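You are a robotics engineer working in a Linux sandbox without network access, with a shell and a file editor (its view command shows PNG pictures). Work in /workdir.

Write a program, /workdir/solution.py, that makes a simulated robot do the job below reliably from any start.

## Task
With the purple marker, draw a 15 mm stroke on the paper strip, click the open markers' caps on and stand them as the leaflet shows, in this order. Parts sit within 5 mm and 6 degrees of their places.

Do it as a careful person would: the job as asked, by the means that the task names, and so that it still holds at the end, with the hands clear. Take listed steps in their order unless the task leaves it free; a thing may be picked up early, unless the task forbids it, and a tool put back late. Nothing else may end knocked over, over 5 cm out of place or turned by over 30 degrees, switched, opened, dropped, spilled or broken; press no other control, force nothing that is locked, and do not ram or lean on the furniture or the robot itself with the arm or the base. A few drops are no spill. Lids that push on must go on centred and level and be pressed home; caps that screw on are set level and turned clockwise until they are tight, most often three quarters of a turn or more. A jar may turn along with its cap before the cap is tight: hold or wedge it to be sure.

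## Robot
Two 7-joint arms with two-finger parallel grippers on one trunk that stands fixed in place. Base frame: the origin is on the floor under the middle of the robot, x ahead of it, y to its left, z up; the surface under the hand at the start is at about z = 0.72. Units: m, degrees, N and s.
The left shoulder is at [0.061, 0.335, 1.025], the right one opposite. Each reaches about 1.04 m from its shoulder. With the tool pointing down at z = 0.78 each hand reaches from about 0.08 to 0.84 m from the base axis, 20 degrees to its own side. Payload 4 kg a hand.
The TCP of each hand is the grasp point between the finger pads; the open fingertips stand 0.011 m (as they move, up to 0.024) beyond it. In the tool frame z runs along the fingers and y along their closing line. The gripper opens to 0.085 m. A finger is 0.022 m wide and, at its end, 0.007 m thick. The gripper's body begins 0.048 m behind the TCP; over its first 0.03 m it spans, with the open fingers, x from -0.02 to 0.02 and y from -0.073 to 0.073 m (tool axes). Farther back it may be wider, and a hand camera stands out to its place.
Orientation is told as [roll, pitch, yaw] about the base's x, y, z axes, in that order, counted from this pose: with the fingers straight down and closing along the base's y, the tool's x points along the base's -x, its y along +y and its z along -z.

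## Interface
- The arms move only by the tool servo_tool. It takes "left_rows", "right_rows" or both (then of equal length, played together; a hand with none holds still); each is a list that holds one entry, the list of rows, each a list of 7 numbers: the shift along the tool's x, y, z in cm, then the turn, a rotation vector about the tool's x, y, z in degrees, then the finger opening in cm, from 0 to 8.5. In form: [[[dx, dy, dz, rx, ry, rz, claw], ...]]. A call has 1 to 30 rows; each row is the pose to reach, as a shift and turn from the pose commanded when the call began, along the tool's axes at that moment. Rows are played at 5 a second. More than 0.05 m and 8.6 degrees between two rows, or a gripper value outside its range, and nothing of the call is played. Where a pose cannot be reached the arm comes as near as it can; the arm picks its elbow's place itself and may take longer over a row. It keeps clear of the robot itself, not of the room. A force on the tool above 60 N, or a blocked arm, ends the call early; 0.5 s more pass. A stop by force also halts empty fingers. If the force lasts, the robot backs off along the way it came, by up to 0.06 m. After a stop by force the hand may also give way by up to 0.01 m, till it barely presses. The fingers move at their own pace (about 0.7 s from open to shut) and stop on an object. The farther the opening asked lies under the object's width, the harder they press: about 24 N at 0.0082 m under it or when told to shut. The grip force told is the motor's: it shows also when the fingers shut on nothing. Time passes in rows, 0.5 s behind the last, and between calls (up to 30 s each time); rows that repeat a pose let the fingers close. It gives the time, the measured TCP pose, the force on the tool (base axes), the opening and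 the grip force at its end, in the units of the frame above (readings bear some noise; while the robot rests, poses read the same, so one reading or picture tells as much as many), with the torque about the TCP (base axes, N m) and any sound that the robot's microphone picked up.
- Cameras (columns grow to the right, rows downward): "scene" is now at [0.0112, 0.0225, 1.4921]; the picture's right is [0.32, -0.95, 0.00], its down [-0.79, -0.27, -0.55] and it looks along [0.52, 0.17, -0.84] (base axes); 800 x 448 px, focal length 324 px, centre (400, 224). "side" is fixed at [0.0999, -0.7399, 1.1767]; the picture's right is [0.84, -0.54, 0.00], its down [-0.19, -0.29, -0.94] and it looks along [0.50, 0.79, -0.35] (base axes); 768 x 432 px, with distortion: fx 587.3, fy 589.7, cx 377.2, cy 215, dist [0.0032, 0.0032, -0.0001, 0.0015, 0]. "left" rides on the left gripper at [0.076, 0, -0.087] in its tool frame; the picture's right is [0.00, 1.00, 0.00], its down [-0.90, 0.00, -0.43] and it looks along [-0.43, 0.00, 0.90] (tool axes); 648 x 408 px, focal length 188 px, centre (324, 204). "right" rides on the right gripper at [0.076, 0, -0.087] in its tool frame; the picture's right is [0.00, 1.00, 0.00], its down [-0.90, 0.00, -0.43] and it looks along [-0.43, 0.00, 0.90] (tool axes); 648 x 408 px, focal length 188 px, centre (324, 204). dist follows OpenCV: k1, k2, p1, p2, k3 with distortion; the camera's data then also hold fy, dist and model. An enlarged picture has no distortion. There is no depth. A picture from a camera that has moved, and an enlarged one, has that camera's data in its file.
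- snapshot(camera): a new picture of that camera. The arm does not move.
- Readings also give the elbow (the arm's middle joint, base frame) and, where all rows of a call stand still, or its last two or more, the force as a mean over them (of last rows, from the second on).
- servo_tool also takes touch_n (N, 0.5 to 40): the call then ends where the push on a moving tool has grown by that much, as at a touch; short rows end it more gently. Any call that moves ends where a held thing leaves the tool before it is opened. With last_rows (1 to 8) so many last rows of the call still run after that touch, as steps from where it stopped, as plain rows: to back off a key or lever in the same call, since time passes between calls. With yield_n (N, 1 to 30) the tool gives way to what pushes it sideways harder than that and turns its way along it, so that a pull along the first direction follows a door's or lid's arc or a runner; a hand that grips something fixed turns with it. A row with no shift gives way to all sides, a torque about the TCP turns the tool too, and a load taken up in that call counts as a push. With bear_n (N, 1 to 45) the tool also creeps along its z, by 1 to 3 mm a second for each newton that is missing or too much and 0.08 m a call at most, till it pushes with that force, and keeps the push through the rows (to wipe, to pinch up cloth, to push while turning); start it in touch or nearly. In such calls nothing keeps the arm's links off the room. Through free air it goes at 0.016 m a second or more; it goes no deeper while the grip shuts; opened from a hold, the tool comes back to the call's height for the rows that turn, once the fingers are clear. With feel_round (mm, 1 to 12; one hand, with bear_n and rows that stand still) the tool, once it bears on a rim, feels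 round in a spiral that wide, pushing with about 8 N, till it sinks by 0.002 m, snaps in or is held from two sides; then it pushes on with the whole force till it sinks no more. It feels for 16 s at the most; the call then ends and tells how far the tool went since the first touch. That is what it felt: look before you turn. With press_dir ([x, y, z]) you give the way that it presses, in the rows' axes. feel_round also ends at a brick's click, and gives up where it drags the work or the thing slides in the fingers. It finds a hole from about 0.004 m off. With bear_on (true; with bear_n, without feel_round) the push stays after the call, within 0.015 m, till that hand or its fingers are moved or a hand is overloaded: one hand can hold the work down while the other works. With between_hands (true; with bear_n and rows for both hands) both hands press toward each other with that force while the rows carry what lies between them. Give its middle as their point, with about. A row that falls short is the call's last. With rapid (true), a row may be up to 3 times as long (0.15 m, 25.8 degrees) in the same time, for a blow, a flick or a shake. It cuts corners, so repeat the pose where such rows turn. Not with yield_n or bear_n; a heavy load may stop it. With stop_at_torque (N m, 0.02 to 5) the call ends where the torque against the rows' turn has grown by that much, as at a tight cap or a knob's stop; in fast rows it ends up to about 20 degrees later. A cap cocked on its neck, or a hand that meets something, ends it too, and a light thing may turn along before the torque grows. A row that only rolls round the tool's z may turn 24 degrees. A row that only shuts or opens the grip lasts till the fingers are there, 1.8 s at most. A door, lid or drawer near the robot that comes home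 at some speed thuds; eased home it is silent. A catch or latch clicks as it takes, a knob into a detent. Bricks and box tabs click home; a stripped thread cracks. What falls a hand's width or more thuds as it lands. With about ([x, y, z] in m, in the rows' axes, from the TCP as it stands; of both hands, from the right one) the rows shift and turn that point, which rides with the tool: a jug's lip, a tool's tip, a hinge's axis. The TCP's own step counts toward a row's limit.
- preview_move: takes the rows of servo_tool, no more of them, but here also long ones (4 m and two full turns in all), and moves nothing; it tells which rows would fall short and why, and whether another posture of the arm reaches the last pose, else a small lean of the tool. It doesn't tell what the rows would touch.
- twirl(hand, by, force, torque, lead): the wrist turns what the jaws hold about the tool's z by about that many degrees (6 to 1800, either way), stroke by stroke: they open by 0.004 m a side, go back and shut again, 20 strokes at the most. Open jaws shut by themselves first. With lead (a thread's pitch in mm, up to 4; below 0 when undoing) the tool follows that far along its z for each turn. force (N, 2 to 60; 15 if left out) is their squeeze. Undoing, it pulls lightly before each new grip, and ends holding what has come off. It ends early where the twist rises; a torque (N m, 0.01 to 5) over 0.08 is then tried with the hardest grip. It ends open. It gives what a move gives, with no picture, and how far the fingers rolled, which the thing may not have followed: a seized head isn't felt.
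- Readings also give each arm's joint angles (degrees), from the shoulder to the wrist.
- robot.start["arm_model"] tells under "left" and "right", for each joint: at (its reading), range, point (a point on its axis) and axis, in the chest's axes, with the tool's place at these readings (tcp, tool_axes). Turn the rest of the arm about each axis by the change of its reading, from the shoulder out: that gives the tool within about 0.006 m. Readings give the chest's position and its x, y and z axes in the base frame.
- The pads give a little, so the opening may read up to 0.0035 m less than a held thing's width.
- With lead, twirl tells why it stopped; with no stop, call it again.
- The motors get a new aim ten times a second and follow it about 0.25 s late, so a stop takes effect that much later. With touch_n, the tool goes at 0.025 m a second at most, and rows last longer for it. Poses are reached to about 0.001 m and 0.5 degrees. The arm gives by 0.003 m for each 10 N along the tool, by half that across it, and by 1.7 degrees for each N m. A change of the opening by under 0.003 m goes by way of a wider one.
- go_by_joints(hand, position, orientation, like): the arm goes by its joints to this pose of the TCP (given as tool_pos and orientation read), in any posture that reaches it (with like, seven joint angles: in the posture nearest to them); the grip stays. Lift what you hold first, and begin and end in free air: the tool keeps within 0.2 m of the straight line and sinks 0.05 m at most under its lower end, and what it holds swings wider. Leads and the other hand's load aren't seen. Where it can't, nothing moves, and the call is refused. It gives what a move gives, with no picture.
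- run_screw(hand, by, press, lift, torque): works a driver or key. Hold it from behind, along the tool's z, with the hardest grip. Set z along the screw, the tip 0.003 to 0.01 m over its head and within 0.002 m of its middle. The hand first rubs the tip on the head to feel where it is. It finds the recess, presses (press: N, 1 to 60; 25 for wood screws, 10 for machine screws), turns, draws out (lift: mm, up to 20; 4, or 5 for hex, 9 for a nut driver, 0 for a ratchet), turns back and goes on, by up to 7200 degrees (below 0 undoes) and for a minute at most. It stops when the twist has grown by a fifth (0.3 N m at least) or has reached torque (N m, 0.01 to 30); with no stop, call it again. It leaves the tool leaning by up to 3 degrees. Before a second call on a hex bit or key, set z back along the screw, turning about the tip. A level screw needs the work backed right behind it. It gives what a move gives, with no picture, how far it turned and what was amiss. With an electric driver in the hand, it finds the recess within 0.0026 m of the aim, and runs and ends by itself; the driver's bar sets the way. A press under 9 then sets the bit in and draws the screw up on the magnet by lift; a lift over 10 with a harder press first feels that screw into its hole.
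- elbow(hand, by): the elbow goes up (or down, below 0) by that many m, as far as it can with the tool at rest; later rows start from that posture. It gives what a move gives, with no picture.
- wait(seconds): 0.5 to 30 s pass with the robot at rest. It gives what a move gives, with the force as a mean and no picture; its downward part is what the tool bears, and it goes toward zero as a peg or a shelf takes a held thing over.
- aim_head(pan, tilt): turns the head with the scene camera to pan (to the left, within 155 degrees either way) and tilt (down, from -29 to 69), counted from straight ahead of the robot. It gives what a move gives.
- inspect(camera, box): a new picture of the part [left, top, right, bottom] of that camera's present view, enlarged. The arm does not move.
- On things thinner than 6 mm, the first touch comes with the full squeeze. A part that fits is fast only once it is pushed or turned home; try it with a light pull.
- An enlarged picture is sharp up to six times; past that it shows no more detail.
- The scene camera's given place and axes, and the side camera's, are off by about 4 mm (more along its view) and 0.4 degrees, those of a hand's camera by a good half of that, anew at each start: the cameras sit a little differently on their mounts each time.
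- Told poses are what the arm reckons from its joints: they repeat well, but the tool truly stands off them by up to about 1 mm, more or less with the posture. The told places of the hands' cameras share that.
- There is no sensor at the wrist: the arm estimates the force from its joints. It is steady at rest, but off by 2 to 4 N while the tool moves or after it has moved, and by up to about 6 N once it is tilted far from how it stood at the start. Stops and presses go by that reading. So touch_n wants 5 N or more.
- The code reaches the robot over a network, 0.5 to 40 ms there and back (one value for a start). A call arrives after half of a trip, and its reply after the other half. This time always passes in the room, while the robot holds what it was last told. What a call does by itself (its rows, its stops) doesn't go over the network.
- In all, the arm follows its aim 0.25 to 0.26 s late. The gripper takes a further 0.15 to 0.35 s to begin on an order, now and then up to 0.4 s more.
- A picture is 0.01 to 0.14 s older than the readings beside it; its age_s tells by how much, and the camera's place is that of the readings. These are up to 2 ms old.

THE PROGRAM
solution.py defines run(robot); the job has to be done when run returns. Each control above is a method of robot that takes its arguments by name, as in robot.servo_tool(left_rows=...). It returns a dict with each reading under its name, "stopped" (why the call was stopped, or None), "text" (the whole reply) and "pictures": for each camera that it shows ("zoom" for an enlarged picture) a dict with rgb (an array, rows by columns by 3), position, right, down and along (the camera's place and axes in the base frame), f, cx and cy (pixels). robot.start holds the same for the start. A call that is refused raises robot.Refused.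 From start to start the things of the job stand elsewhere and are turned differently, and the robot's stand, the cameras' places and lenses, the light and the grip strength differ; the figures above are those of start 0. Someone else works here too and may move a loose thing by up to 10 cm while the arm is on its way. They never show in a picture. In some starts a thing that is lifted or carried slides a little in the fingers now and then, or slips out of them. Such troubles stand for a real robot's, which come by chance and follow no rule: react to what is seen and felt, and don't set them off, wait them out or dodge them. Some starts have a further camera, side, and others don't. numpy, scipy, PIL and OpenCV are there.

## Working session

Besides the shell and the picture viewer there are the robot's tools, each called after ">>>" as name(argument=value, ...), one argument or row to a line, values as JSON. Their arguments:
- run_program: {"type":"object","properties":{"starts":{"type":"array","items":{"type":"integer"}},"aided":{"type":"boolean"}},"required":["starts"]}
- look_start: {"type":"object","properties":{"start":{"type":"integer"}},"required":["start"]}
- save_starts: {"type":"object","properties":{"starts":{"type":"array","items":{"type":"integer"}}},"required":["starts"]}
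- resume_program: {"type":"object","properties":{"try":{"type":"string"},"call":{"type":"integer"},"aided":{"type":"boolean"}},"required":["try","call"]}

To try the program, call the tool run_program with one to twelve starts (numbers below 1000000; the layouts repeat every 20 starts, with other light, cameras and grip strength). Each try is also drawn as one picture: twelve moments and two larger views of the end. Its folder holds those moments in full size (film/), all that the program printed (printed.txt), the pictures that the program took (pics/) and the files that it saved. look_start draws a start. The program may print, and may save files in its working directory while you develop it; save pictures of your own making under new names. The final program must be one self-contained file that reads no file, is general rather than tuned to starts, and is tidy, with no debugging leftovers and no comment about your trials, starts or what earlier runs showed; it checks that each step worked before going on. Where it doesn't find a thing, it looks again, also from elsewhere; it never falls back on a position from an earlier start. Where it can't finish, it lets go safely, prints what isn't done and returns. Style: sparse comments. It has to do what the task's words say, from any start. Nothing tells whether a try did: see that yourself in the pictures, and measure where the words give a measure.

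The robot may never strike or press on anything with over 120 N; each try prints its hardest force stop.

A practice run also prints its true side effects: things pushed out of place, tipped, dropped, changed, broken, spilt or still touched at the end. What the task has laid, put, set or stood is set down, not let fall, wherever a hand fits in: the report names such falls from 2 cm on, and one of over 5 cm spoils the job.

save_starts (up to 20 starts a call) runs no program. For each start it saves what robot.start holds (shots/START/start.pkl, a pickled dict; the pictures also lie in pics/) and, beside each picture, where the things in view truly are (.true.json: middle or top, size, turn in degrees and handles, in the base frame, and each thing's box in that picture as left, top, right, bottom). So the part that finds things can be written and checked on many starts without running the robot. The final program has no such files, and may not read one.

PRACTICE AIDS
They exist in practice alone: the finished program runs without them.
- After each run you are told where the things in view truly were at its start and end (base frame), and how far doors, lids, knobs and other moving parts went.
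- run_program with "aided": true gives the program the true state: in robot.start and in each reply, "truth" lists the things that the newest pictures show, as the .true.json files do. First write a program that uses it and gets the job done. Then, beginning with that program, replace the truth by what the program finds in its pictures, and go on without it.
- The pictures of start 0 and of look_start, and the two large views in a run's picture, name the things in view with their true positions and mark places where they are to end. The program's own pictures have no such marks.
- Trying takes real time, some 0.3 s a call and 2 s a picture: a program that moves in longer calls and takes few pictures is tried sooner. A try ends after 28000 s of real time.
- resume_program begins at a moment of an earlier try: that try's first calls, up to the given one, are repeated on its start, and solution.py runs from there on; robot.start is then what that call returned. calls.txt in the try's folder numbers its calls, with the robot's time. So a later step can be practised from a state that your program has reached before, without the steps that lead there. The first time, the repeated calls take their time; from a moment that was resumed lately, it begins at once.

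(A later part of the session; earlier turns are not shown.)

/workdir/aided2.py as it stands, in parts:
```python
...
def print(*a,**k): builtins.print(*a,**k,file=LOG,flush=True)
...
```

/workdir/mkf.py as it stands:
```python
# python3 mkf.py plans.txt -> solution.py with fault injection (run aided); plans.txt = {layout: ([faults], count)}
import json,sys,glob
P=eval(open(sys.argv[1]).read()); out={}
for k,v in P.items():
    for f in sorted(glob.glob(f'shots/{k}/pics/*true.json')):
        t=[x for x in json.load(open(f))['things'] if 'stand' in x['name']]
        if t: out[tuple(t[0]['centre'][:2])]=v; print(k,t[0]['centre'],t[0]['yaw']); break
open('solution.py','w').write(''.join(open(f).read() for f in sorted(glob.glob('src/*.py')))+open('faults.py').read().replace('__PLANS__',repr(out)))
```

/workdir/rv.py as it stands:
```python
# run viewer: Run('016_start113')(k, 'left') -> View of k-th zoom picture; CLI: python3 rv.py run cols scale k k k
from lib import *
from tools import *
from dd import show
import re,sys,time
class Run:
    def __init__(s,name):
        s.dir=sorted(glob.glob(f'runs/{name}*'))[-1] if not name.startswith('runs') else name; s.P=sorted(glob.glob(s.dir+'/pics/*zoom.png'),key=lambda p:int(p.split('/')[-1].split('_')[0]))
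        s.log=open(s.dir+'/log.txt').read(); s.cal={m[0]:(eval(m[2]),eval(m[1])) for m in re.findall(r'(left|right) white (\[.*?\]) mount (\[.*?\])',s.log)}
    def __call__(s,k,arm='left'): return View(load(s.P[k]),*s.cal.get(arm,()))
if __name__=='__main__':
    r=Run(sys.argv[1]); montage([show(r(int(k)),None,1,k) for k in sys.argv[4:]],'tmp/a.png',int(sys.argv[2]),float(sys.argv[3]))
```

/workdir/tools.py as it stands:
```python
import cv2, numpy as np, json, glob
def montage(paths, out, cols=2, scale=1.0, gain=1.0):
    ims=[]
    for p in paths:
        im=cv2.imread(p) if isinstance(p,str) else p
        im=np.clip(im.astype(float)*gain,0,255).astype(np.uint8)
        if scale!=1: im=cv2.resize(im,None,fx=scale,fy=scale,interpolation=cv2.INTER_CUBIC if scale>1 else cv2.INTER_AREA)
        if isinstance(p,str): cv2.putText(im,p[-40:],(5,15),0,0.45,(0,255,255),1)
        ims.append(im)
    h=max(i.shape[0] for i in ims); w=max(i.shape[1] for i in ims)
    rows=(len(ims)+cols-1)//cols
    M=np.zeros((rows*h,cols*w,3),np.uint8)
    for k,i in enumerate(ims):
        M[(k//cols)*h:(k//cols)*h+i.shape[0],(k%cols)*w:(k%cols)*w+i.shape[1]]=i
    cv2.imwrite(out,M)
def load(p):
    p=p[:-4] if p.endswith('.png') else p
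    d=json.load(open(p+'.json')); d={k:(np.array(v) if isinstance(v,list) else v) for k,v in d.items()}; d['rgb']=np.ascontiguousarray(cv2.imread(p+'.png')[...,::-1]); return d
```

>>> run_program(
  starts=[421,423,425,429,431,434,437,438],
  aided=true,
)

```text
start 421: the program ran to its end; ended at 615 s after 371 calls; force stops 0; side effects: none; picture: runs/034_start421/film.png
truly, at the start (base frame, m): purple marker middle [0.566, -0.268, 0.738], turned -94.0 degrees; paper strip middle [0.725, -0.128, 0.724], its own corners [[0.576, -0.082, 0.722], [0.578, -0.175, 0.739], [0.869, -0.168, 0.747], [0.872, -0.077, 0.727]], 100% lying open; bamboo stand middle [0.624, 0.001, 0.743], turned 99.0 degrees; yellow marker middle [0.558, -0.361, 0.738], turned -94.0 degrees; orange marker middle [0.57, -0.206, 0.738], turned -94.0 degrees; pink marker middle [0.553, -0.423, 0.738], turned -95.0 degrees; lime marker middle [0.561, -0.33, 0.738], turned -95.0 degrees; teal marker middle [0.568, -0.237, 0.738], turned -95.0 degrees; brown marker middle [0.556, -0.39, 0.738], turned -94.0 degrees; grey marker middle [0.563, -0.299, 0.738], turned -94.0 degrees; yellow marker cap middle [0.606, 0.274, 0.745], turned -94.0 degrees; orange marker cap middle [0.647, 0.228, 0.745], turned -94.0 degrees; pink marker cap middle [0.613, 0.357, 0.745], turned -94.0 degrees; purple marker cap middle [0.653, 0.312, 0.745], turned -94.0 degrees; lime marker cap middle [0.603, 0.232, 0.745], turned -94.0 degrees; teal marker cap middle [0.657, 0.354, 0.745], turned -94.0 degrees
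truly, at the end (base frame, m): purple marker middle [0.585, 0.059, 0.794], turned 29.0 degrees; paper strip middle [0.725, -0.128, 0.724], its own corners [[0.576, -0.082, 0.722], [0.578, -0.175, 0.739], [0.869, -0.168, 0.747], [0.872, -0.077, 0.727]], 100% lying open; bamboo stand middle [0.624, 0.001, 0.743], turned 99.0 degrees; yellow marker middle [0.605, -0.066, 0.794], turned 31.0 degrees; orange marker middle [0.598, -0.025, 0.794], turned -15.0 degrees; pink marker middle [0.553, -0.426, 0.738], turned -94.0 degrees; lime marker middle [0.56, -0.332, 0.738], turned -94.0 degrees; teal marker middle [0.567, -0.24, 0.738], turned -94.0 degrees; brown marker middle [0.556, -0.395, 0.738], turned -94.0 degrees; grey marker middle [0.562, -0.302, 0.738], turned -94.0 degrees; yellow marker cap middle [0.605, -0.066, 0.849], turned -96.0 degrees; orange marker cap middle [0.598, -0.025, 0.849], turned -96.0 degrees; pink marker cap middle [0.613, 0.358, 0.745], turned -95.0 degrees; purple marker cap middle [0.585, 0.059, 0.849], turned -97.0 degrees; lime marker cap middle [0.603, 0.232, 0.745], turned -95.0 degrees; teal marker cap middle [0.657, 0.354, 0.745], turned -95.0 degrees
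the purple marker is not where it was; looking again
the yellow cap is not where it was; looking again
the yellow marker is not where it was; looking again
the marker and its hole do not show; looking again
the marker and its hole do not show; looking again
['purple', 'yellow', 'orange'] ['pink', 'lime', 'teal', 'brown', 'grey']

start 423: the program ran to its end; ended at 500 s after 288 calls; force stops 0; side effects: none; picture: runs/034_start423/film.png
truly, at the start (base frame, m): purple marker middle [0.539, -0.126, 0.738], turned -89.0 degrees; paper strip middle [0.676, 0.023, 0.726], its own corners [[0.526, 0.066, 0.723], [0.529, -0.026, 0.744], [0.826, -0.02, 0.734], [0.822, 0.075, 0.72]], 100% lying open; bamboo stand middle [0.656, 0.123, 0.745], turned -52.0 degrees; yellow marker middle [0.54, -0.219, 0.738], turned -89.0 degrees; orange marker middle [0.539, -0.064, 0.738], turned -89.0 degrees; pink marker middle [0.541, -0.281, 0.738], turned -89.0 degrees; lime marker middle [0.54, -0.188, 0.738], turned -89.0 degrees; teal marker middle [0.539, -0.095, 0.738], turned -89.0 degrees; brown marker middle [0.541, -0.248, 0.738], turned -89.0 degrees; grey marker middle [0.54, -0.157, 0.738], turned -89.0 degrees; yellow marker cap middle [0.532, 0.417, 0.745], turned -89.0 degrees; orange marker cap middle [0.577, 0.376, 0.745], turned -89.0 degrees; pink marker cap middle [0.531, 0.501, 0.745], turned -89.0 degrees; purple marker cap middle [0.576, 0.46, 0.745], turned -89.0 degrees; lime marker cap middle [0.533, 0.375, 0.745], turned -89.0 degrees; teal marker cap middle [0.575, 0.502, 0.745], turned -89.0 degrees
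truly, at the end (base frame, m): purple marker middle [0.717, 0.093, 0.796], turned 32.0 degrees; paper strip middle [0.676, 0.023, 0.726], its own corners [[0.526, 0.066, 0.723], [0.529, -0.026, 0.744], [0.826, -0.02, 0.734], [0.822, 0.075, 0.72]], 100% lying open; bamboo stand middle [0.656, 0.123, 0.745], turned -52.0 degrees; yellow marker middle [0.64, 0.192, 0.794], turned 35.0 degrees; orange marker middle [0.665, 0.159, 0.795], turned -14.0 degrees; pink marker middle [0.541, -0.283, 0.738], turned -89.0 degrees; lime marker middle [0.54, -0.19, 0.738], turned -89.0 degrees; teal marker middle [0.539, -0.097, 0.738], turned -89.0 degrees; brown marker middle [0.54, -0.252, 0.738], turned -89.0 degrees; grey marker middle [0.54, -0.159, 0.738], turned -89.0 degrees; yellow marker cap middle [0.639, 0.193, 0.849], turned -85.0 degrees; orange marker cap middle [0.665, 0.16, 0.85], turned -88.0 degrees; pink marker cap middle [0.531, 0.501, 0.745], turned -89.0 degrees; purple marker cap middle [0.717, 0.094, 0.851], turned -89.0 degrees; lime marker cap middle [0.533, 0.375, 0.745], turned -89.0 degrees; teal marker cap middle [0.575, 0.502, 0.745], turned -89.0 degrees
['purple', 'yellow', 'orange'] ['pink', 'lime', 'teal', 'brown', 'grey']

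start 425: the program ran to its end; ended at 416 s after 247 calls; force stops 0; side effects: none; picture: runs/034_start425/film.png
truly, at the start (base frame, m): purple marker middle [0.508, -0.132, 0.738], turned -92.0 degrees; paper strip middle [0.675, 0.023, 0.724], its own corners [[0.526, 0.069, 0.72], [0.527, -0.024, 0.738], [0.824, -0.022, 0.733], [0.823, 0.073, 0.72]], 100% lying open; bamboo stand middle [0.561, 0.176, 0.743], turned 109.0 degrees; yellow marker middle [0.505, -0.225, 0.738], turned -92.0 degrees; orange marker middle [0.511, -0.07, 0.738], turned -92.0 degrees; pink marker middle [0.502, -0.287, 0.738], turned -92.0 degrees; lime marker middle [0.506, -0.194, 0.738], turned -92.0 degrees; teal marker middle [0.51, -0.101, 0.738], turned -92.0 degrees; brown marker middle [0.503, -0.255, 0.738], turned -92.0 degrees; grey marker middle [0.507, -0.163, 0.738], turned -92.0 degrees; yellow marker cap middle [0.529, 0.411, 0.745], turned -92.0 degrees; orange marker cap middle [0.571, 0.367, 0.745], turned -92.0 degrees; pink marker cap middle [0.532, 0.495, 0.745], turned -92.0 degrees; purple marker cap middle [0.574, 0.451, 0.745], turned -92.0 degrees; lime marker cap middle [0.527, 0.369, 0.745], turned -92.0 degrees; teal marker cap middle [0.576, 0.493, 0.745], turned -92.0 degrees
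truly, at the end (base frame, m): purple marker middle [0.512, 0.225, 0.794], turned 6.0 degrees; paper strip middle [0.675, 0.023, 0.724], its own corners [[0.526, 0.069, 0.72], [0.527, -0.024, 0.738], [0.824, -0.022, 0.733], [0.823, 0.073, 0.72]], 100% lying open; bamboo stand middle [0.561, 0.176, 0.743], turned 109.0 degrees; yellow marker middle [0.555, 0.107, 0.794], turned 31.0 degrees; orange marker middle [0.511, -0.072, 0.738], turned -92.0 degrees; pink marker middle [0.502, -0.288, 0.738], turned -92.0 degrees; lime marker middle [0.506, -0.195, 0.738], turned -92.0 degrees; teal marker middle [0.51, -0.102, 0.738], turned -92.0 degrees; brown marker middle [0.503, -0.256, 0.738], turned -92.0 degrees; grey marker middle [0.507, -0.164, 0.738], turned -92.0 degrees; yellow marker cap middle [0.555, 0.107, 0.849], turned -92.0 degrees; orange marker cap middle [0.571, 0.367, 0.745], turned -92.0 degrees; pink marker cap middle [0.532, 0.495, 0.745], turned -92.0 degrees; purple marker cap middle [0.512, 0.225, 0.849], turned -118.0 degrees; lime marker cap middle [0.527, 0.369, 0.745], turned -92.0 degrees; teal marker cap middle [0.576, 0.493, 0.745], turned -92.0 degrees
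the right hand lost its load; looking again
the right hand lost its load; looking again
['purple', 'yellow'] ['orange', 'pink', 'lime', 'teal', 'brown', 'grey']

start 429: the program ran to its end; ended at 1229 s after 701 calls; force stops 0; side effects: none; picture: runs/034_start429/film.png
truly, at the start (base frame, m): purple marker middle [0.593, -0.213, 0.738], turned -91.0 degrees; paper strip middle [0.715, -0.022, 0.724], its own corners [[0.569, 0.031, 0.722], [0.565, -0.063, 0.735], [0.861, -0.066, 0.75], [0.866, 0.02, 0.72]], 100% lying open; bamboo stand middle [0.691, 0.163, 0.745], turned -9.0 degrees; yellow marker middle [0.591, -0.306, 0.738], turned -91.0 degrees; orange marker middle [0.594, -0.15, 0.738], turned -91.0 degrees; pink marker middle [0.59, -0.368, 0.738], turned -91.0 degrees; lime marker middle [0.592, -0.275, 0.738], turned -91.0 degrees; teal marker middle [0.594, -0.182, 0.738], turned -91.0 degrees; brown marker middle [0.591, -0.335, 0.738], turned -91.0 degrees; grey marker middle [0.593, -0.243, 0.738], turned -91.0 degrees; yellow marker cap middle [0.601, 0.331, 0.745], turned -91.0 degrees; orange marker cap middle [0.645, 0.288, 0.745], turned -91.0 degrees; pink marker cap middle [0.603, 0.415, 0.745], turned -91.0 degrees; purple marker cap middle [0.646, 0.372, 0.745], turned -91.0 degrees; lime marker cap middle [0.601, 0.289, 0.745], turned -91.0 degrees; teal marker cap middle [0.647, 0.414, 0.745], turned -91.0 degrees
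truly, at the end (base frame, m): purple marker middle [0.593, -0.213, 0.738], turned -91.0 degrees; paper strip middle [0.715, -0.022, 0.724], its own corners [[0.569, 0.031, 0.722], [0.565, -0.063, 0.735], [0.861, -0.066, 0.75], [0.866, 0.02, 0.72]], 100% lying open; bamboo stand middle [0.691, 0.163, 0.745], turned -9.0 degrees; yellow marker middle [0.633, 0.203, 0.794], turned 33.0 degrees; orange marker middle [0.594, -0.151, 0.738], turned -91.0 degrees; pink marker middle [0.59, -0.368, 0.738], turned -91.0 degrees; lime marker middle [0.592, -0.275, 0.738], turned -91.0 degrees; teal marker middle [0.594, -0.182, 0.738], turned -91.0 degrees; brown marker middle [0.591, -0.337, 0.738], turned -91.0 degrees; grey marker middle [0.593, -0.244, 0.738], turned -91.0 degrees; yellow marker cap middle [0.632, 0.204, 0.849], turned -89.0 degrees; orange marker cap middle [0.645, 0.288, 0.745], turned -91.0 degrees; pink marker cap middle [0.603, 0.415, 0.745], turned -91.0 degrees; purple marker cap middle [0.628, 0.348, 0.736], turned -35.0 degrees; lime marker cap middle [0.601, 0.289, 0.745], turned -91.0 degrees; teal marker cap middle [0.647, 0.414, 0.745], turned -91.0 degrees
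the left hand lost its load; looking again
something is in the way of the purple cap; looking on
the purple cap is not where it was; looking again
something is in the way of the purple cap; looking on
the purple cap is not where it was; looking again
something is in the way of the purple cap; looking on
the purple cap is not where it was; looking on
the purple cap is not where it was; looking again
something is in the way of the purple cap; looking on
the purple cap is not where it was; looking again
something is in the way of the purple cap; looking on
the purple cap is not where it was; looking again
something is in the way of the purple cap; looking on
the purple cap is not where it was; looking again
something is in the way of the purple cap; looking on
the purple cap is not where it was; looking again
something is in the way of the purple cap; looking on
the purple cap is not where it was; looking again
something is in the way of the purple cap; looking on
the purple cap is not where it was; looking again
something is in the way of the purple cap; looking on
the purple cap is not where it was; looking again
something is in the way of the purple cap; looking on
the purple cap is not where it was; looking again
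['yellow'] ['purple', 'orange', 'pink', 'lime', 'teal', 'brown', 'grey']

start 431: the program ran to its end; ended at 388 s after 218 calls; force stops 0; side effects: none; picture: runs/034_start431/film.png
truly, at the start (base frame, m): purple marker middle [0.454, -0.086, 0.738], turned -88.0 degrees; paper strip middle [0.575, 0.073, 0.724], its own corners [[0.426, 0.119, 0.722], [0.426, 0.026, 0.736], [0.723, 0.031, 0.742], [0.723, 0.122, 0.72]], 100% lying open; bamboo stand middle [0.496, 0.181, 0.745], turned -19.0 degrees; yellow marker middle [0.458, -0.179, 0.738], turned -88.0 degrees; orange marker middle [0.452, -0.024, 0.738], turned -88.0 degrees; pink marker middle [0.46, -0.241, 0.738], turned -88.0 degrees; lime marker middle [0.457, -0.148, 0.738], turned -88.0 degrees; teal marker middle [0.453, -0.055, 0.738], turned -88.0 degrees; brown marker middle [0.459, -0.209, 0.738], turned -88.0 degrees; grey marker middle [0.455, -0.117, 0.738], turned -88.0 degrees; yellow marker cap middle [0.431, 0.456, 0.745], turned -88.0 degrees; orange marker cap middle [0.477, 0.416, 0.745], turned -88.0 degrees; pink marker cap middle [0.428, 0.54, 0.745], turned -88.0 degrees; purple marker cap middle [0.473, 0.5, 0.745], turned -88.0 degrees; lime marker cap middle [0.433, 0.414, 0.745], turned -88.0 degrees; teal marker cap middle [0.472, 0.542, 0.745], turned -88.0 degrees
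truly, at the end (base frame, m): purple marker middle [0.564, 0.188, 0.796], turned 32.0 degrees; paper strip middle [0.575, 0.073, 0.724], its own corners [[0.426, 0.119, 0.722], [0.426, 0.026, 0.736], [0.723, 0.031, 0.742], [0.723, 0.122, 0.72]], 100% lying open; bamboo stand middle [0.496, 0.181, 0.745], turned -19.0 degrees; yellow marker middle [0.445, 0.229, 0.794], turned 10.0 degrees; orange marker middle [0.451, -0.029, 0.738], turned -87.0 degrees; pink marker middle [0.46, -0.245, 0.738], turned -87.0 degrees; lime marker middle [0.456, -0.152, 0.738], turned -88.0 degrees; teal marker middle [0.452, -0.059, 0.738], turned -88.0 degrees; brown marker middle [0.459, -0.213, 0.738], turned -88.0 degrees; grey marker middle [0.455, -0.121, 0.738], turned -87.0 degrees; yellow marker cap middle [0.444, 0.229, 0.85], turned -84.0 degrees; orange marker cap middle [0.477, 0.416, 0.745], turned -88.0 degrees; pink marker cap middle [0.428, 0.54, 0.745], turned -88.0 degrees; purple marker cap middle [0.563, 0.189, 0.852], turned -85.0 degrees; lime marker cap middle [0.433, 0.414, 0.745], turned -88.0 degrees; teal marker cap middle [0.472, 0.542, 0.745], turned -88.0 degrees
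the right hand lost its load; looking again
['purple', 'yellow'] ['orange', 'pink', 'lime', 'teal', 'brown', 'grey']

start 434: the program ran to its end; ended at 402 s after 237 calls; force stops 0; side effects: none; picture: runs/034_start434/film.png
truly, at the start (base frame, m): purple marker middle [0.531, -0.146, 0.738], turned -90.0 degrees; paper strip middle [0.675, 0.023, 0.724], its own corners [[0.526, 0.069, 0.72], [0.527, -0.024, 0.738], [0.824, -0.022, 0.733], [0.823, 0.073, 0.72]], 100% lying open; bamboo stand middle [0.561, 0.212, 0.743], turned 76.0 degrees; yellow marker middle [0.53, -0.239, 0.738], turned -90.0 degrees; orange marker middle [0.531, -0.084, 0.738], turned -90.0 degrees; pink marker middle [0.529, -0.301, 0.738], turned -91.0 degrees; lime marker middle [0.53, -0.208, 0.738], turned -91.0 degrees; teal marker middle [0.531, -0.115, 0.738], turned -91.0 degrees; brown marker middle [0.53, -0.269, 0.738], turned -91.0 degrees; grey marker middle [0.53, -0.177, 0.738], turned -90.0 degrees; yellow marker cap middle [0.534, 0.397, 0.745], turned -91.0 degrees; orange marker cap middle [0.577, 0.355, 0.745], turned -91.0 degrees; pink marker cap middle [0.534, 0.481, 0.745], turned -91.0 degrees; purple marker cap middle [0.578, 0.439, 0.745], turned -91.0 degrees; lime marker cap middle [0.533, 0.355, 0.745], turned -91.0 degrees; teal marker cap middle [0.578, 0.481, 0.745], turned -91.0 degrees
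truly, at the end (base frame, m): purple marker middle [0.547, 0.28, 0.794], turned 34.0 degrees; paper strip middle [0.675, 0.023, 0.724], its own corners [[0.526, 0.069, 0.72], [0.527, -0.024, 0.738], [0.824, -0.022, 0.733], [0.823, 0.073, 0.72]], 100% lying open; bamboo stand middle [0.561, 0.212, 0.743], turned 76.0 degrees; yellow marker middle [0.518, 0.158, 0.794], turned 30.0 degrees; orange marker middle [0.531, -0.086, 0.738], turned -90.0 degrees; pink marker middle [0.529, -0.303, 0.738], turned -90.0 degrees; lime marker middle [0.53, -0.209, 0.738], turned -91.0 degrees; teal marker middle [0.531, -0.117, 0.738], turned -90.0 degrees; brown marker middle [0.529, -0.271, 0.738], turned -90.0 degrees; grey marker middle [0.53, -0.178, 0.738], turned -90.0 degrees; yellow marker cap middle [0.518, 0.158, 0.849], turned -93.0 degrees; orange marker cap middle [0.577, 0.355, 0.745], turned -91.0 degrees; pink marker cap middle [0.534, 0.481, 0.745], turned -91.0 degrees; purple marker cap middle [0.547, 0.28, 0.849], turned -89.0 degrees; lime marker cap middle [0.533, 0.355, 0.745], turned -91.0 degrees; teal marker cap middle [0.578, 0.481, 0.745], turned -91.0 degrees
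the left hand lost its load; looking again
['purple', 'yellow'] ['orange', 'pink', 'lime', 'teal', 'brown', 'grey']

start 437: the program ran to its end; ended at 805 s after 540 calls; force stops 0; side effects: none; picture: runs/034_start437/film.png
truly, at the start (base frame, m): purple marker middle [0.527, -0.198, 0.738], turned -92.0 degrees; paper strip middle [0.675, -0.028, 0.724], its own corners [[0.525, 0.017, 0.722], [0.527, -0.076, 0.735], [0.824, -0.073, 0.733], [0.822, 0.022, 0.72]], 100% lying open; bamboo stand middle [0.548, 0.074, 0.743], turned -126.0 degrees; yellow marker middle [0.524, -0.291, 0.738], turned -92.0 degrees; orange marker middle [0.529, -0.136, 0.738], turned -92.0 degrees; pink marker middle [0.522, -0.353, 0.738], turned -92.0 degrees; lime marker middle [0.525, -0.26, 0.738], turned -92.0 degrees; teal marker middle [0.528, -0.167, 0.738], turned -92.0 degrees; brown marker middle [0.523, -0.32, 0.738], turned -92.0 degrees; grey marker middle [0.526, -0.229, 0.738], turned -92.0 degrees; yellow marker cap middle [0.541, 0.345, 0.745], turned -92.0 degrees; orange marker cap middle [0.584, 0.302, 0.745], turned -92.0 degrees; pink marker cap middle [0.544, 0.429, 0.745], turned -92.0 degrees; purple marker cap middle [0.586, 0.386, 0.745], turned -92.0 degrees; lime marker cap middle [0.54, 0.303, 0.745], turned -92.0 degrees; teal marker cap middle [0.588, 0.428, 0.745], turned -92.0 degrees
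truly, at the end (base frame, m): purple marker middle [0.534, 0.006, 0.794], turned 33.0 degrees; paper strip middle [0.675, -0.028, 0.724], its own corners [[0.525, 0.017, 0.722], [0.527, -0.076, 0.736], [0.824, -0.073, 0.733], [0.822, 0.022, 0.72]], 100% lying open; bamboo stand middle [0.548, 0.074, 0.743], turned -126.0 degrees; yellow marker middle [0.524, -0.289, 0.738], turned -91.0 degrees; orange marker middle [0.584, 0.074, 0.794], turned -13.0 degrees; pink marker middle [0.522, -0.352, 0.738], turned -92.0 degrees; lime marker middle [0.525, -0.258, 0.738], turned -92.0 degrees; teal marker middle [0.527, -0.166, 0.738], turned -92.0 degrees; brown marker middle [0.523, -0.321, 0.738], turned -92.0 degrees; grey marker middle [0.526, -0.228, 0.738], turned -92.0 degrees; yellow marker cap middle [0.579, -0.29, 0.738], turned -91.0 degrees; orange marker cap middle [0.584, 0.074, 0.849], turned -87.0 degrees; pink marker cap middle [0.544, 0.429, 0.745], turned -92.0 degrees; purple marker cap middle [0.534, 0.006, 0.849], turned -90.0 degrees; lime marker cap middle [0.54, 0.303, 0.745], turned -92.0 degrees; teal marker cap middle [0.588, 0.428, 0.745], turned -92.0 degrees
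blocked (injected); looking again
blocked (injected); looking again
blocked (injected); looking again
blocked (injected); looking again
blocked (injected); looking again
blocked (injected); looking again
blocked (injected); looking again
blocked (injected); looking again
blocked (injected); looking again
blocked (injected); looking again
blocked (injected); looking again
blocked (injected); looking again
['purple', 'orange'] ['pink', 'lime', 'teal', 'brown', 'grey']

start 438: the program ran to its end; ended at 851 s after 660 calls; force stops 0; side effects: none; picture: runs/034_start438/film.png
truly, at the start (base frame, m): purple marker middle [0.6, -0.141, 0.738], turned -89.0 degrees; paper strip middle [0.725, 0.023, 0.724], its own corners [[0.576, 0.068, 0.722], [0.578, -0.025, 0.738], [0.875, -0.021, 0.734], [0.873, 0.074, 0.72]], 100% lying open; bamboo stand middle [0.607, 0.128, 0.743], turned 111.0 degrees; yellow marker middle [0.602, -0.234, 0.738], turned -89.0 degrees; orange marker middle [0.599, -0.079, 0.738], turned -89.0 degrees; pink marker middle [0.604, -0.296, 0.738], turned -89.0 degrees; lime marker middle [0.602, -0.203, 0.738], turned -89.0 degrees; teal marker middle [0.6, -0.11, 0.738], turned -89.0 degrees; brown marker middle [0.603, -0.263, 0.738], turned -89.0 degrees; grey marker middle [0.601, -0.172, 0.738], turned -89.0 degrees; yellow marker cap middle [0.586, 0.402, 0.745], turned -89.0 degrees; orange marker cap middle [0.631, 0.361, 0.745], turned -89.0 degrees; pink marker cap middle [0.584, 0.486, 0.745], turned -89.0 degrees; purple marker cap middle [0.629, 0.445, 0.745], turned -89.0 degrees; lime marker cap middle [0.587, 0.36, 0.745], turned -89.0 degrees; teal marker cap middle [0.628, 0.487, 0.745], turned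 -89.0 degrees
truly, at the end (base frame, m): purple marker middle [0.557, 0.177, 0.794], turned 32.0 degrees; paper strip middle [0.725, 0.023, 0.724], its own corners [[0.576, 0.068, 0.722], [0.578, -0.025, 0.738], [0.875, -0.021, 0.734], [0.873, 0.074, 0.72]], 100% lying open; bamboo stand middle [0.607, 0.128, 0.743], turned 111.0 degrees; yellow marker middle [0.603, -0.238, 0.738], turned -88.0 degrees; orange marker middle [0.598, -0.084, 0.738], turned -88.0 degrees; pink marker middle [0.604, -0.301, 0.738], turned -88.0 degrees; lime marker middle [0.601, -0.206, 0.738], turned -88.0 degrees; teal marker middle [0.598, -0.113, 0.738], turned -88.0 degrees; brown marker middle [0.603, -0.27, 0.738], turned -88.0 degrees; grey marker middle [0.6, -0.177, 0.738], turned -88.0 degrees; yellow marker cap middle [0.587, 0.402, 0.745], turned -87.0 degrees; orange marker cap middle [0.637, 0.355, 0.747], turned -100.0 degrees; pink marker cap middle [0.584, 0.486, 0.745], turned -89.0 degrees; purple marker cap middle [0.557, 0.177, 0.849], turned -88.0 degrees; lime marker cap middle [0.587, 0.36, 0.745], turned -89.0 degrees; teal marker cap middle [0.628, 0.487, 0.745], turned -89.0 degrees
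no click (injected); looking again
no click (injected); looking again
no click (injected); looking again
no click (injected); looking again
no click (injected); looking again
no click (injected); looking again
no click (injected); looking again
no click (injected); looking again
no click (injected); looking again
no click (injected); looking again
no click (injected); looking again
no click (injected); looking again
no click (injected); looking again
no click (injected); looking again
no click (injected); looking again
no click (injected); looking again
no click (injected); looking again
no click (injected); looking again
no click (injected); looking again
no click (injected); looking again
no click (injected); looking again
no click (injected); looking again
no click (injected); looking again
no click (injected); looking again
['purple'] ['yellow', 'orange', 'pink', 'lime', 'teal', 'brown', 'grey']
```

```bash
cd /workdir && python3 strip.py && cmp solution.py keep/final_033.py && echo restored
```

```text
unused {'__init__', '_'}
undefined set()
1252 lines; []
restored
```

```bash
cd /workdir; grep -n -A22 "FAULT" runs/034_start429/log.txt | cut -c1-230 | head -50; grep -n "def take_lying" -A32 src/g_job.py
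```

```text
31:032/p8 FAULT slip ['slip', 'left', 'takeL', 1, np.float64(0.16999999999999998)] [641.5 374.3 965.2]
32-033/p8   >> servo_tool t 62.9 None thud
33-034/p8 SETBACK ('purple',) the left hand lost its load
34-038/p8 left joints [-35.9, 14.1, -26.3, 100.6, -7.3, 50.7, 40.2]
35-042/p8 right joints [19.5, 9.6, 13.6, 104.9, 0.1, 46.0, -6.5]
36-046/p8 left joints [-35.5, 14.0, -25.7, 100.7, -7.6, 50.8, 40.5]
37-048/p9 purple cap [0.29] [616.6 344.  728. ]
38-048/p9 yellow cap [0.6] [601.4 330.3 728. ]
39-048/p9 orange cap [0.49] [644.4 287.  728. ]
40-048/p9 pink cap [0.39] [602.9 415.  728. ]
41-048/p9 lime cap [0.46] [600.  287.9 728. ]
42-048/p9 teal cap [0.46] [647.1 413.1 728. ]
43-048/p9 brown cap [0.39] [645.5 328.7 728. ]
44-048/p9 grey cap [0.37] [602.5 371.4 728. ]
45-051/p10 purple cap close [624.  340.5 728. ] 0
46-053/p11 purple fallen cap [626.5 346.9 728.9  50.5] 0.4352 0.04841
47-053/p11 purple fallen cap [727.3 467.7 729.  -89.7] 0.5948 0.4972
48-053/p11 purple fallen cap [606.7 366.2 728.6 144. ] 0.4268 0.4689
49-053/p11 purple fallen cap [607.9 408.6 728.6 -43.9] 0.4083 0.3709
50-057/p12 purple cap examine [626.5 346.9 728.9  50.5]
51-057/p12 purple cap close [628.1 348.4 739.8 232.7] 0.5949 purple 0.263
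52-061/p13 purple cap examine [628.1 348.4 739.8 232.7]
53-061/p13 purple cap close [627.1 348.1 740.8 233.2] 0.58 purple 0.0908
73:    def take_lying(self, arm, part, name, place):
74-        """Take a part that lies on its side, with the camera toward its upper end; gives the place where it lay."""
75-        arm.claw = 0.021
76-        for _ in range(2):
77-            way = heading(place[3])
78-            hover, axes = place[:3] - 0.008 * way + 0.062 * UP, facing(place[3])
79-            arm.travel(at_height(hover, STAND_TOP + STANDING + 0.035), axes)
80-            arm.go((hover, axes), touch_n=15)
81-            place = self.examine(arm, part, name, place)
82-            if heading(place[3]) @ way > 0:
83-                break
84-        else:
85-            raise Setback(f'it is not clear which way the {name} {part.name} lies')
86-        thing, axes = lying(place, part.shape.length), facing(place[3])
87-        tcp = at_height(thing.foot + part.held_at * thing.axis, max(place[2] + 0.015, TABLE + 0.0255))
88-        arm.go((tcp + 0.03 * UP, axes))
89-        if not arm.follow([(tcp, axes)], step=0.005, touch_n=10):
90-            if arm.tcp[2] > tcp[2] + 0.012:
91-                raise Setback(f'something is in the way of the {name} {part.name}')
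92-            arm.go((arm.tcp + 0.001 * UP, arm.axes))
93-            thing.foot[2] = max(thing.foot[2], arm.tcp[2] - 0.017)
94-        arm.take(thing)
95-        arm.source = thing, axes
96-        return place
97-
98-    def take_upright(self, name, foot, below=0):
99-        """Take an upright cap with the left hand; below is how much marker it has under its mouth."""
100-        arm = self.left
101-        arm.claw = 0.028
102-        reach = 0.024 * UP - arm.lean @ PADS
103-        arm.travel(foot + reach + 0.05 * UP, arm.lean)
104-        foot, clearness, _ = fit_cap(arm.look(foot + CAP.length * UP, 0.04), foot, name)
105-        note(name, 'cap close', foot, clearness)  #DEV
```

```bash
cd /workdir && python3 rv.py 034_start429 2 0.9 9 11 13 10; grep -n -A8 "061/p13 purple cap close" runs/034_start429/log.txt | cut -c1-330
```

```text
53:061/p13 purple cap close [627.1 348.1 740.8 233.2] 0.58 purple 0.0908
54-063/p13   >> servo_tool t 111.8 stopped in row 3 (left hand): the force on the tool changed by as much as was asked; the commanded pose now lies on the row's line, as far along as the tool got None
55-063/p13 left not arrived [ 1.5 -0.9 29.8] 
56-063/p13 SETBACK (recover) something is in the way of the purple cap
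57-065/p14 purple fallen cap [720.6 466.7 728.4  84.7] 0.3854 0.3736
58-065/p14 purple fallen cap [757.5 572.  727.4  89.7] 0.6514 0.433
59-067/p15 purple fallen cap [626.1 343.2 728.5 194.2] 0.3426 0.05461
60-069/p16 purple fallen cap [ 736.9  461.9  728.9 -126.5] 0.3424 0.2656
61-077/p20 SETBACK ('purple',) the purple cap is not where it was
```

View /workdir/tmp/a.png

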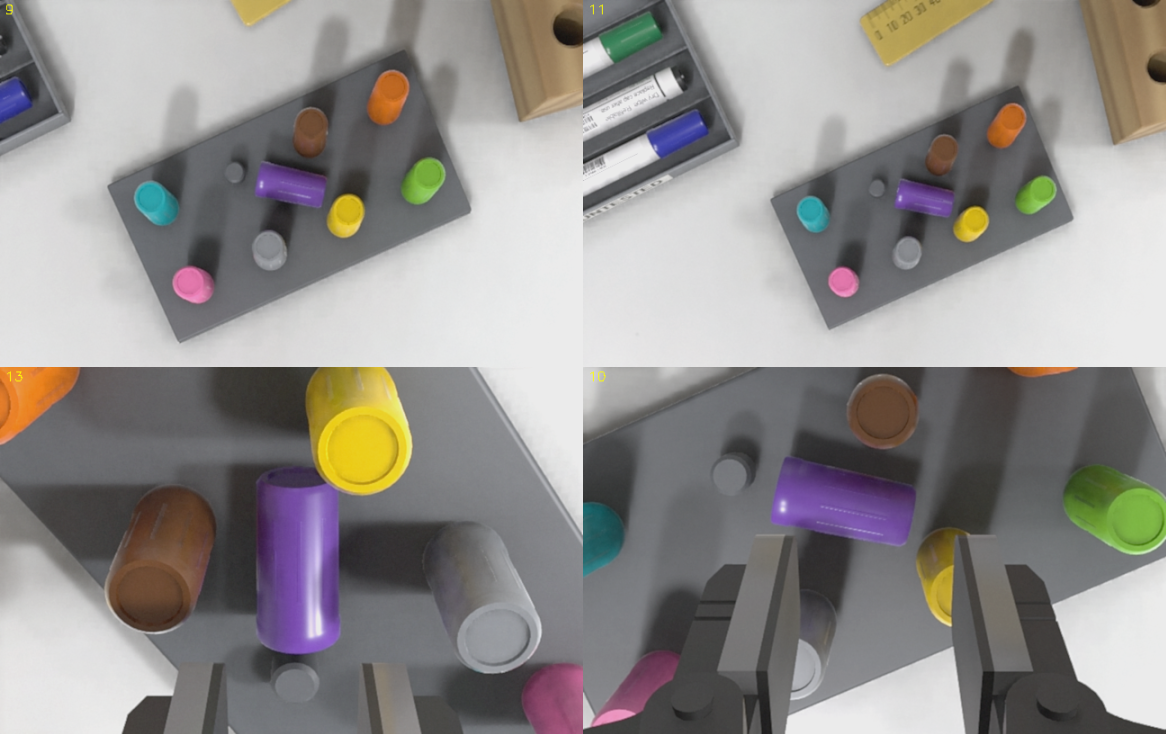

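```bash
cd /workdir && cat > p1.txt <<'EOF'
{9: ([('slip','left','takeL',1,0.2)],8),
 2: ([('slip','left','takeL',2,0.12)],8),
 7: ([('slip','left','takeL',3,0.1)],8),
 13: ([('slip','left','takeL',1,0.25)],8),
 16: ([('slip','left','takeL',5,0.16)],8)}
EOF
python3 mkf.py p1.txt
```

```text
9 [0.691, 0.163, 0.745] -9.0
2 [0.615, 0.212, 0.743] 173.0
7 [0.629, 0.192, 0.745] -174.0
13 [0.596, 0.085, 0.743] -24.0
16 [0.492, 0.143, 0.743] 36.0
```

>>> run_program(
  starts=[429,422,427,433,436],
  aided=true,
)

```text
start 429: the program ran to its end; ended at 1236 s after 731 calls; force stops 0; side effects: none; picture: runs/035_start429/film.png
truly, at the start (base frame, m): purple marker middle [0.593, -0.213, 0.738], turned -91.0 degrees; paper strip middle [0.715, -0.022, 0.724], its own corners [[0.569, 0.031, 0.722], [0.565, -0.063, 0.735], [0.861, -0.066, 0.75], [0.866, 0.02, 0.72]], 100% lying open; bamboo stand middle [0.691, 0.163, 0.745], turned -9.0 degrees; yellow marker middle [0.591, -0.306, 0.738], turned -91.0 degrees; orange marker middle [0.594, -0.15, 0.738], turned -91.0 degrees; pink marker middle [0.59, -0.368, 0.738], turned -91.0 degrees; lime marker middle [0.592, -0.275, 0.738], turned -91.0 degrees; teal marker middle [0.594, -0.182, 0.738], turned -91.0 degrees; brown marker middle [0.591, -0.335, 0.738], turned -91.0 degrees; grey marker middle [0.593, -0.243, 0.738], turned -91.0 degrees; yellow marker cap middle [0.601, 0.331, 0.745], turned -91.0 degrees; orange marker cap middle [0.645, 0.288, 0.745], turned -91.0 degrees; pink marker cap middle [0.603, 0.415, 0.745], turned -91.0 degrees; purple marker cap middle [0.646, 0.372, 0.745], turned -91.0 degrees; lime marker cap middle [0.601, 0.289, 0.745], turned -91.0 degrees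; teal marker cap middle [0.647, 0.414, 0.745], turned -91.0 degrees
truly, at the end (base frame, m): purple marker middle [0.757, 0.183, 0.796], turned 51.0 degrees; paper strip middle [0.715, -0.022, 0.724], its own corners [[0.569, 0.031, 0.722], [0.565, -0.063, 0.735], [0.861, -0.066, 0.75], [0.866, 0.02, 0.72]], 100% lying open; bamboo stand middle [0.691, 0.163, 0.745], turned -9.0 degrees; yellow marker middle [0.633, 0.203, 0.794], turned 32.0 degrees; orange marker middle [0.674, 0.196, 0.795], turned -14.0 degrees; pink marker middle [0.715, 0.189, 0.795], turned 11.0 degrees; lime marker middle [0.626, 0.158, 0.794], turned 8.0 degrees; teal marker middle [0.666, 0.151, 0.795], turned 8.0 degrees; brown marker middle [0.708, 0.144, 0.796], turned -36.0 degrees; grey marker middle [0.749, 0.137, 0.796], turned -13.0 degrees; yellow marker cap middle [0.633, 0.203, 0.849], turned -89.0 degrees; orange marker cap middle [0.673, 0.196, 0.85], turned -87.0 degrees; pink marker cap middle [0.714, 0.189, 0.851], turned -89.0 degrees; purple marker cap middle [0.757, 0.183, 0.851], turned -135.0 degrees; lime marker cap middle [0.625, 0.158, 0.85], turned -92.0 degrees; teal marker cap middle [0.666, 0.151, 0.85], turned -91.0 degrees
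the left hand lost its load; looking again
['purple', 'yellow', 'orange', 'pink', 'lime', 'teal', 'brown', 'grey'] []

start 422: the program ran to its end; ended at 1699 s after 984 calls; force stops 0; side effects: none; picture: runs/035_start422/film.png
truly, at the start (base frame, m): purple marker middle [0.528, -0.128, 0.738], turned -94.0 degrees; paper strip middle [0.676, 0.077, 0.724], its own corners [[0.53, 0.13, 0.722], [0.526, 0.036, 0.735], [0.822, 0.029, 0.746], [0.826, 0.119, 0.72]], 100% lying open; bamboo stand middle [0.615, 0.212, 0.743], turned 173.0 degrees; yellow marker middle [0.522, -0.221, 0.738], turned -94.0 degrees; orange marker middle [0.532, -0.066, 0.738], turned -94.0 degrees; pink marker middle [0.518, -0.283, 0.738], turned -94.0 degrees; lime marker middle [0.524, -0.19, 0.738], turned -94.0 degrees; teal marker middle [0.53, -0.097, 0.738], turned -94.0 degrees; brown marker middle [0.52, -0.25, 0.738], turned -94.0 degrees; grey marker middle [0.526, -0.159, 0.738], turned -94.0 degrees; yellow marker cap middle [0.562, 0.414, 0.745], turned -94.0 degrees; orange marker cap middle [0.603, 0.369, 0.745], turned -94.0 degrees; pink marker cap middle [0.568, 0.498, 0.745], turned -94.0 degrees; purple marker cap middle [0.609, 0.453, 0.745], turned -94.0 degrees; lime marker cap middle [0.56, 0.372, 0.745], turned -94.0 degrees; teal marker cap middle [0.612, 0.495, 0.745], turned -94.0 degrees
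truly, at the end (base frame, m): purple marker middle [0.549, 0.191, 0.794], turned 32.0 degrees; paper strip middle [0.676, 0.077, 0.724], its own corners [[0.53, 0.13, 0.722], [0.526, 0.036, 0.735], [0.822, 0.029, 0.746], [0.826, 0.119, 0.72]], 100% lying open; bamboo stand middle [0.615, 0.212, 0.743], turned 173.0 degrees; yellow marker middle [0.674, 0.177, 0.794], turned 34.0 degrees; orange marker middle [0.633, 0.182, 0.794], turned -13.0 degrees; pink marker middle [0.592, 0.186, 0.794], turned 9.0 degrees; lime marker middle [0.679, 0.221, 0.794], turned 10.0 degrees; teal marker middle [0.638, 0.227, 0.794], turned 8.0 degrees; brown marker middle [0.596, 0.231, 0.794], turned -34.0 degrees; grey marker middle [0.555, 0.237, 0.794], turned -13.0 degrees; yellow marker cap middle [0.674, 0.177, 0.85], turned 138.0 degrees; orange marker cap middle [0.633, 0.182, 0.85], turned -89.0 degrees; pink marker cap middle [0.592, 0.186, 0.849], turned -94.0 degrees; purple marker cap middle [0.549, 0.191, 0.849], turned -93.0 degrees; lime marker cap middle [0.679, 0.221, 0.85], turned -92.0 degrees; teal marker cap middle [0.638, 0.227, 0.85], turned -95.0 degrees
the left hand lost its load; looking again
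something is in the way of the yellow cap; looking on
the yellow cap is not where it was; looking again
something is in the way of the yellow cap; looking on
the yellow cap is not where it was; looking again
something is in the way of the yellow cap; looking on
the yellow cap is not where it was; looking again
something is in the way of the yellow cap; looking on
the yellow cap is not where it was; looking again
something is in the way of the yellow cap; looking on
the yellow cap is not where it was; looking again
['purple', 'yellow', 'orange', 'pink', 'lime', 'teal', 'brown', 'grey'] []

start 427: the program ran to its end; ended at 1265 s after 722 calls; force stops 0; side effects: none; picture: runs/035_start427/film.png
truly, at the start (base frame, m): purple marker middle [0.572, -0.124, 0.738], turned -86.0 degrees; paper strip middle [0.675, 0.023, 0.724], its own corners [[0.526, 0.069, 0.72], [0.527, -0.024, 0.738], [0.824, -0.022, 0.733], [0.823, 0.073, 0.72]], 100% lying open; bamboo stand middle [0.629, 0.192, 0.745], turned -174.0 degrees; yellow marker middle [0.578, -0.217, 0.738], turned -86.0 degrees; orange marker middle [0.568, -0.062, 0.738], turned -86.0 degrees; pink marker middle [0.582, -0.278, 0.738], turned -86.0 degrees; lime marker middle [0.576, -0.186, 0.738], turned -86.0 degrees; teal marker middle [0.57, -0.093, 0.738], turned -86.0 degrees; brown marker middle [0.58, -0.246, 0.738], turned -86.0 degrees; grey marker middle [0.574, -0.155, 0.738], turned -86.0 degrees; yellow marker cap middle [0.537, 0.418, 0.745], turned -86.0 degrees; orange marker cap middle [0.583, 0.379, 0.745], turned -86.0 degrees; pink marker cap middle [0.532, 0.502, 0.745], turned -86.0 degrees; purple marker cap middle [0.578, 0.463, 0.745], turned -86.0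 degrees; lime marker cap middle [0.539, 0.376, 0.745], turned -86.0 degrees; teal marker cap middle [0.575, 0.505, 0.745], turned -86.0 degrees
truly, at the end (base frame, m): purple marker middle [0.568, 0.156, 0.794], turned 33.0 degrees; paper strip middle [0.675, 0.023, 0.724], its own corners [[0.526, 0.069, 0.72], [0.527, -0.024, 0.738], [0.824, -0.022, 0.733], [0.823, 0.073, 0.72]], 100% lying open; bamboo stand middle [0.629, 0.192, 0.745], turned -174.0 degrees; yellow marker middle [0.694, 0.171, 0.796], turned 30.0 degrees; orange marker middle [0.652, 0.165, 0.796], turned -14.0 degrees; pink marker middle [0.61, 0.16, 0.795], turned 10.0 degrees; lime marker middle [0.689, 0.216, 0.796], turned 9.0 degrees; teal marker middle [0.647, 0.211, 0.796], turned 9.0 degrees; brown marker middle [0.605, 0.206, 0.795], turned -34.0 degrees; grey marker middle [0.563, 0.202, 0.794], turned -13.0 degrees; yellow marker cap middle [0.693, 0.17, 0.852], turned -87.0 degrees; orange marker cap middle [0.651, 0.165, 0.851], turned -72.0 degrees; pink marker cap middle [0.609, 0.16, 0.85], turned -85.0 degrees; purple marker cap middle [0.567, 0.156, 0.849], turned -84.0 degrees; lime marker cap middle [0.688, 0.216, 0.852], turned -83.0 degrees; teal marker cap middle [0.646, 0.211, 0.851], turned -89.0 degrees
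the left hand lost its load; looking again
['purple', 'yellow', 'orange', 'pink', 'lime', 'teal', 'brown', 'grey'] []

start 433: the program ran to its end; ended at 1997 s after 1128 calls; force stops 0; side effects: none; picture: runs/035_start433/film.png
truly, at the start (base frame, m): purple marker middle [0.598, -0.187, 0.738], turned -91.0 degrees; paper strip middle [0.725, -0.027, 0.724], its own corners [[0.576, 0.018, 0.722], [0.577, -0.075, 0.736], [0.874, -0.072, 0.733], [0.873, 0.023, 0.721]], 100% lying open; bamboo stand middle [0.596, 0.085, 0.743], turned -24.0 degrees; yellow marker middle [0.596, -0.28, 0.738], turned -91.0 degrees; orange marker middle [0.6, -0.125, 0.738], turned -91.0 degrees; pink marker middle [0.595, -0.342, 0.738], turned -91.0 degrees; lime marker middle [0.597, -0.249, 0.738], turned -91.0 degrees; teal marker middle [0.599, -0.156, 0.738], turned -91.0 degrees; brown marker middle [0.595, -0.309, 0.738], turned -91.0 degrees; grey marker middle [0.598, -0.218, 0.738], turned -91.0 degrees; yellow marker cap middle [0.609, 0.356, 0.745], turned -91.0 degrees; orange marker cap middle [0.652, 0.313, 0.745], turned -91.0 degrees; pink marker cap middle [0.611, 0.44, 0.745], turned -91.0 degrees; purple marker cap middle [0.654, 0.397, 0.745], turned -91.0 degrees; lime marker cap middle [0.608, 0.314, 0.745], turned -91.0 degrees; teal marker cap middle [0.655, 0.439, 0.745], turned -91.0 degrees
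truly, at the end (base frame, m): purple marker middle [0.665, 0.086, 0.794], turned 30.0 degrees; paper strip middle [0.725, -0.027, 0.724], its own corners [[0.576, 0.018, 0.722], [0.577, -0.075, 0.736], [0.874, -0.072, 0.733], [0.873, 0.023, 0.721]], 100% lying open; bamboo stand middle [0.596, 0.085, 0.743], turned -24.0 degrees; yellow marker middle [0.551, 0.137, 0.794], turned 33.0 degrees; orange marker middle [0.589, 0.12, 0.794], turned -34.0 degrees; pink marker middle [0.627, 0.103, 0.794], turned 9.0 degrees; lime marker middle [0.532, 0.095, 0.794], turned 8.0 degrees; teal marker middle [0.571, 0.078, 0.794], turned 11.0 degrees; brown marker middle [0.608, 0.062, 0.794], turned -36.0 degrees; grey marker middle [0.646, 0.044, 0.794], turned -15.0 degrees; yellow marker cap middle [0.551, 0.137, 0.849], turned -88.0 degrees; orange marker cap middle [0.589, 0.12, 0.849], turned -90.0 degrees; pink marker cap middle [0.627, 0.103, 0.849], turned -90.0 degrees; purple marker cap middle [0.665, 0.086, 0.849], turned 78.0 degrees; lime marker cap middle [0.532, 0.095, 0.849], turned -92.0 degrees; teal marker cap middle [0.571, 0.078, 0.849], turned -89.0 degrees
the left hand lost its load; looking again
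something is in the way of the purple cap; looking on
the purple cap is not where it was; looking again
it is not clear which way the purple cap lies; looking on
the purple cap is not where it was; looking again
something is in the way of the purple cap; looking on
the cap is not to be seen; looking again
it is not clear which way the purple cap lies; looking on
the cap is not to be seen; looking again
something is in the way of the purple cap; looking on
the purple cap is not where it was; looking again
the left fingers missed; looking on
the cap is not to be seen; looking again
['purple', 'yellow', 'orange', 'pink', 'lime', 'teal', 'brown', 'grey'] []

start 436: the program ran to its end; ended at 1327 s after 756 calls; force stops 0; side effects: none; picture: runs/035_start436/film.png
truly, at the start (base frame, m): purple marker middle [0.529, -0.164, 0.738], turned -88.0 degrees; paper strip middle [0.625, 0.023, 0.724], its own corners [[0.476, 0.069, 0.72], [0.477, -0.024, 0.738], [0.774, -0.022, 0.733], [0.773, 0.073, 0.72]], 100% lying open; bamboo stand middle [0.492, 0.143, 0.743], turned 36.0 degrees; yellow marker middle [0.532, -0.257, 0.738], turned -88.0 degrees; orange marker middle [0.527, -0.102, 0.738], turned -88.0 degrees; pink marker middle [0.534, -0.319, 0.738], turned -88.0 degrees; lime marker middle [0.531, -0.226, 0.738], turned -88.0 degrees; teal marker middle [0.528, -0.133, 0.738], turned -88.0 degrees; brown marker middle [0.533, -0.286, 0.738], turned -88.0 degrees; grey marker middle [0.53, -0.195, 0.738], turned -88.0 degrees; yellow marker cap middle [0.509, 0.379, 0.745], turned -88.0 degrees; orange marker cap middle [0.554, 0.339, 0.745], turned -88.0 degrees; pink marker cap middle [0.506, 0.463, 0.745], turned -88.0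 degrees; purple marker cap middle [0.552, 0.423, 0.745], turned -88.0 degrees; lime marker cap middle [0.51, 0.337, 0.745], turned -88.0 degrees; teal marker cap middle [0.55, 0.465, 0.745], turned -88.0 degrees
truly, at the end (base frame, m): purple marker middle [0.527, 0.204, 0.794], turned 33.0 degrees; paper strip middle [0.625, 0.023, 0.724], its own corners [[0.476, 0.069, 0.72], [0.477, -0.024, 0.738], [0.774, -0.022, 0.733], [0.773, 0.073, 0.72]], 100% lying open; bamboo stand middle [0.492, 0.143, 0.743], turned 36.0 degrees; yellow marker middle [0.424, 0.131, 0.794], turned 33.0 degrees; orange marker middle [0.458, 0.155, 0.794], turned -12.0 degrees; pink marker middle [0.492, 0.18, 0.794], turned 11.0 degrees; lime marker middle [0.451, 0.093, 0.794], turned 7.0 degrees; teal marker middle [0.484, 0.117, 0.794], turned 8.0 degrees; brown marker middle [0.518, 0.142, 0.794], turned -36.0 degrees; grey marker middle [0.553, 0.167, 0.794], turned -14.0 degrees; yellow marker cap middle [0.424, 0.131, 0.849], turned -86.0 degrees; orange marker cap middle [0.458, 0.155, 0.849], turned -87.0 degrees; pink marker cap middle [0.492, 0.18, 0.849], turned -86.0 degrees; purple marker cap middle [0.527, 0.204, 0.849], turned -86.0 degrees; lime marker cap middle [0.451, 0.093, 0.849], turned -53.0 degrees; teal marker cap middle [0.484, 0.117, 0.849], turned -91.0 degrees
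the left hand lost its load; looking again
['purple', 'yellow', 'orange', 'pink', 'lime', 'teal', 'brown', 'grey'] []
```

```bash
cd /workdir && python3 strip.py && cmp solution.py keep/final_033.py && echo restored
```

```text
unused {'_', '__init__'}
undefined set()
1252 lines; []
restored
```

```bash
cd /workdir; cmp solution.py keep/final_033.py && python3 -c "
import random
print([random.randrange(3000,49000)*20+k for k in range(10,20)])"
```

```text
[140990, 523911, 487132, 522793, 464214, 518875, 204716, 970797, 676458, 432779]
```

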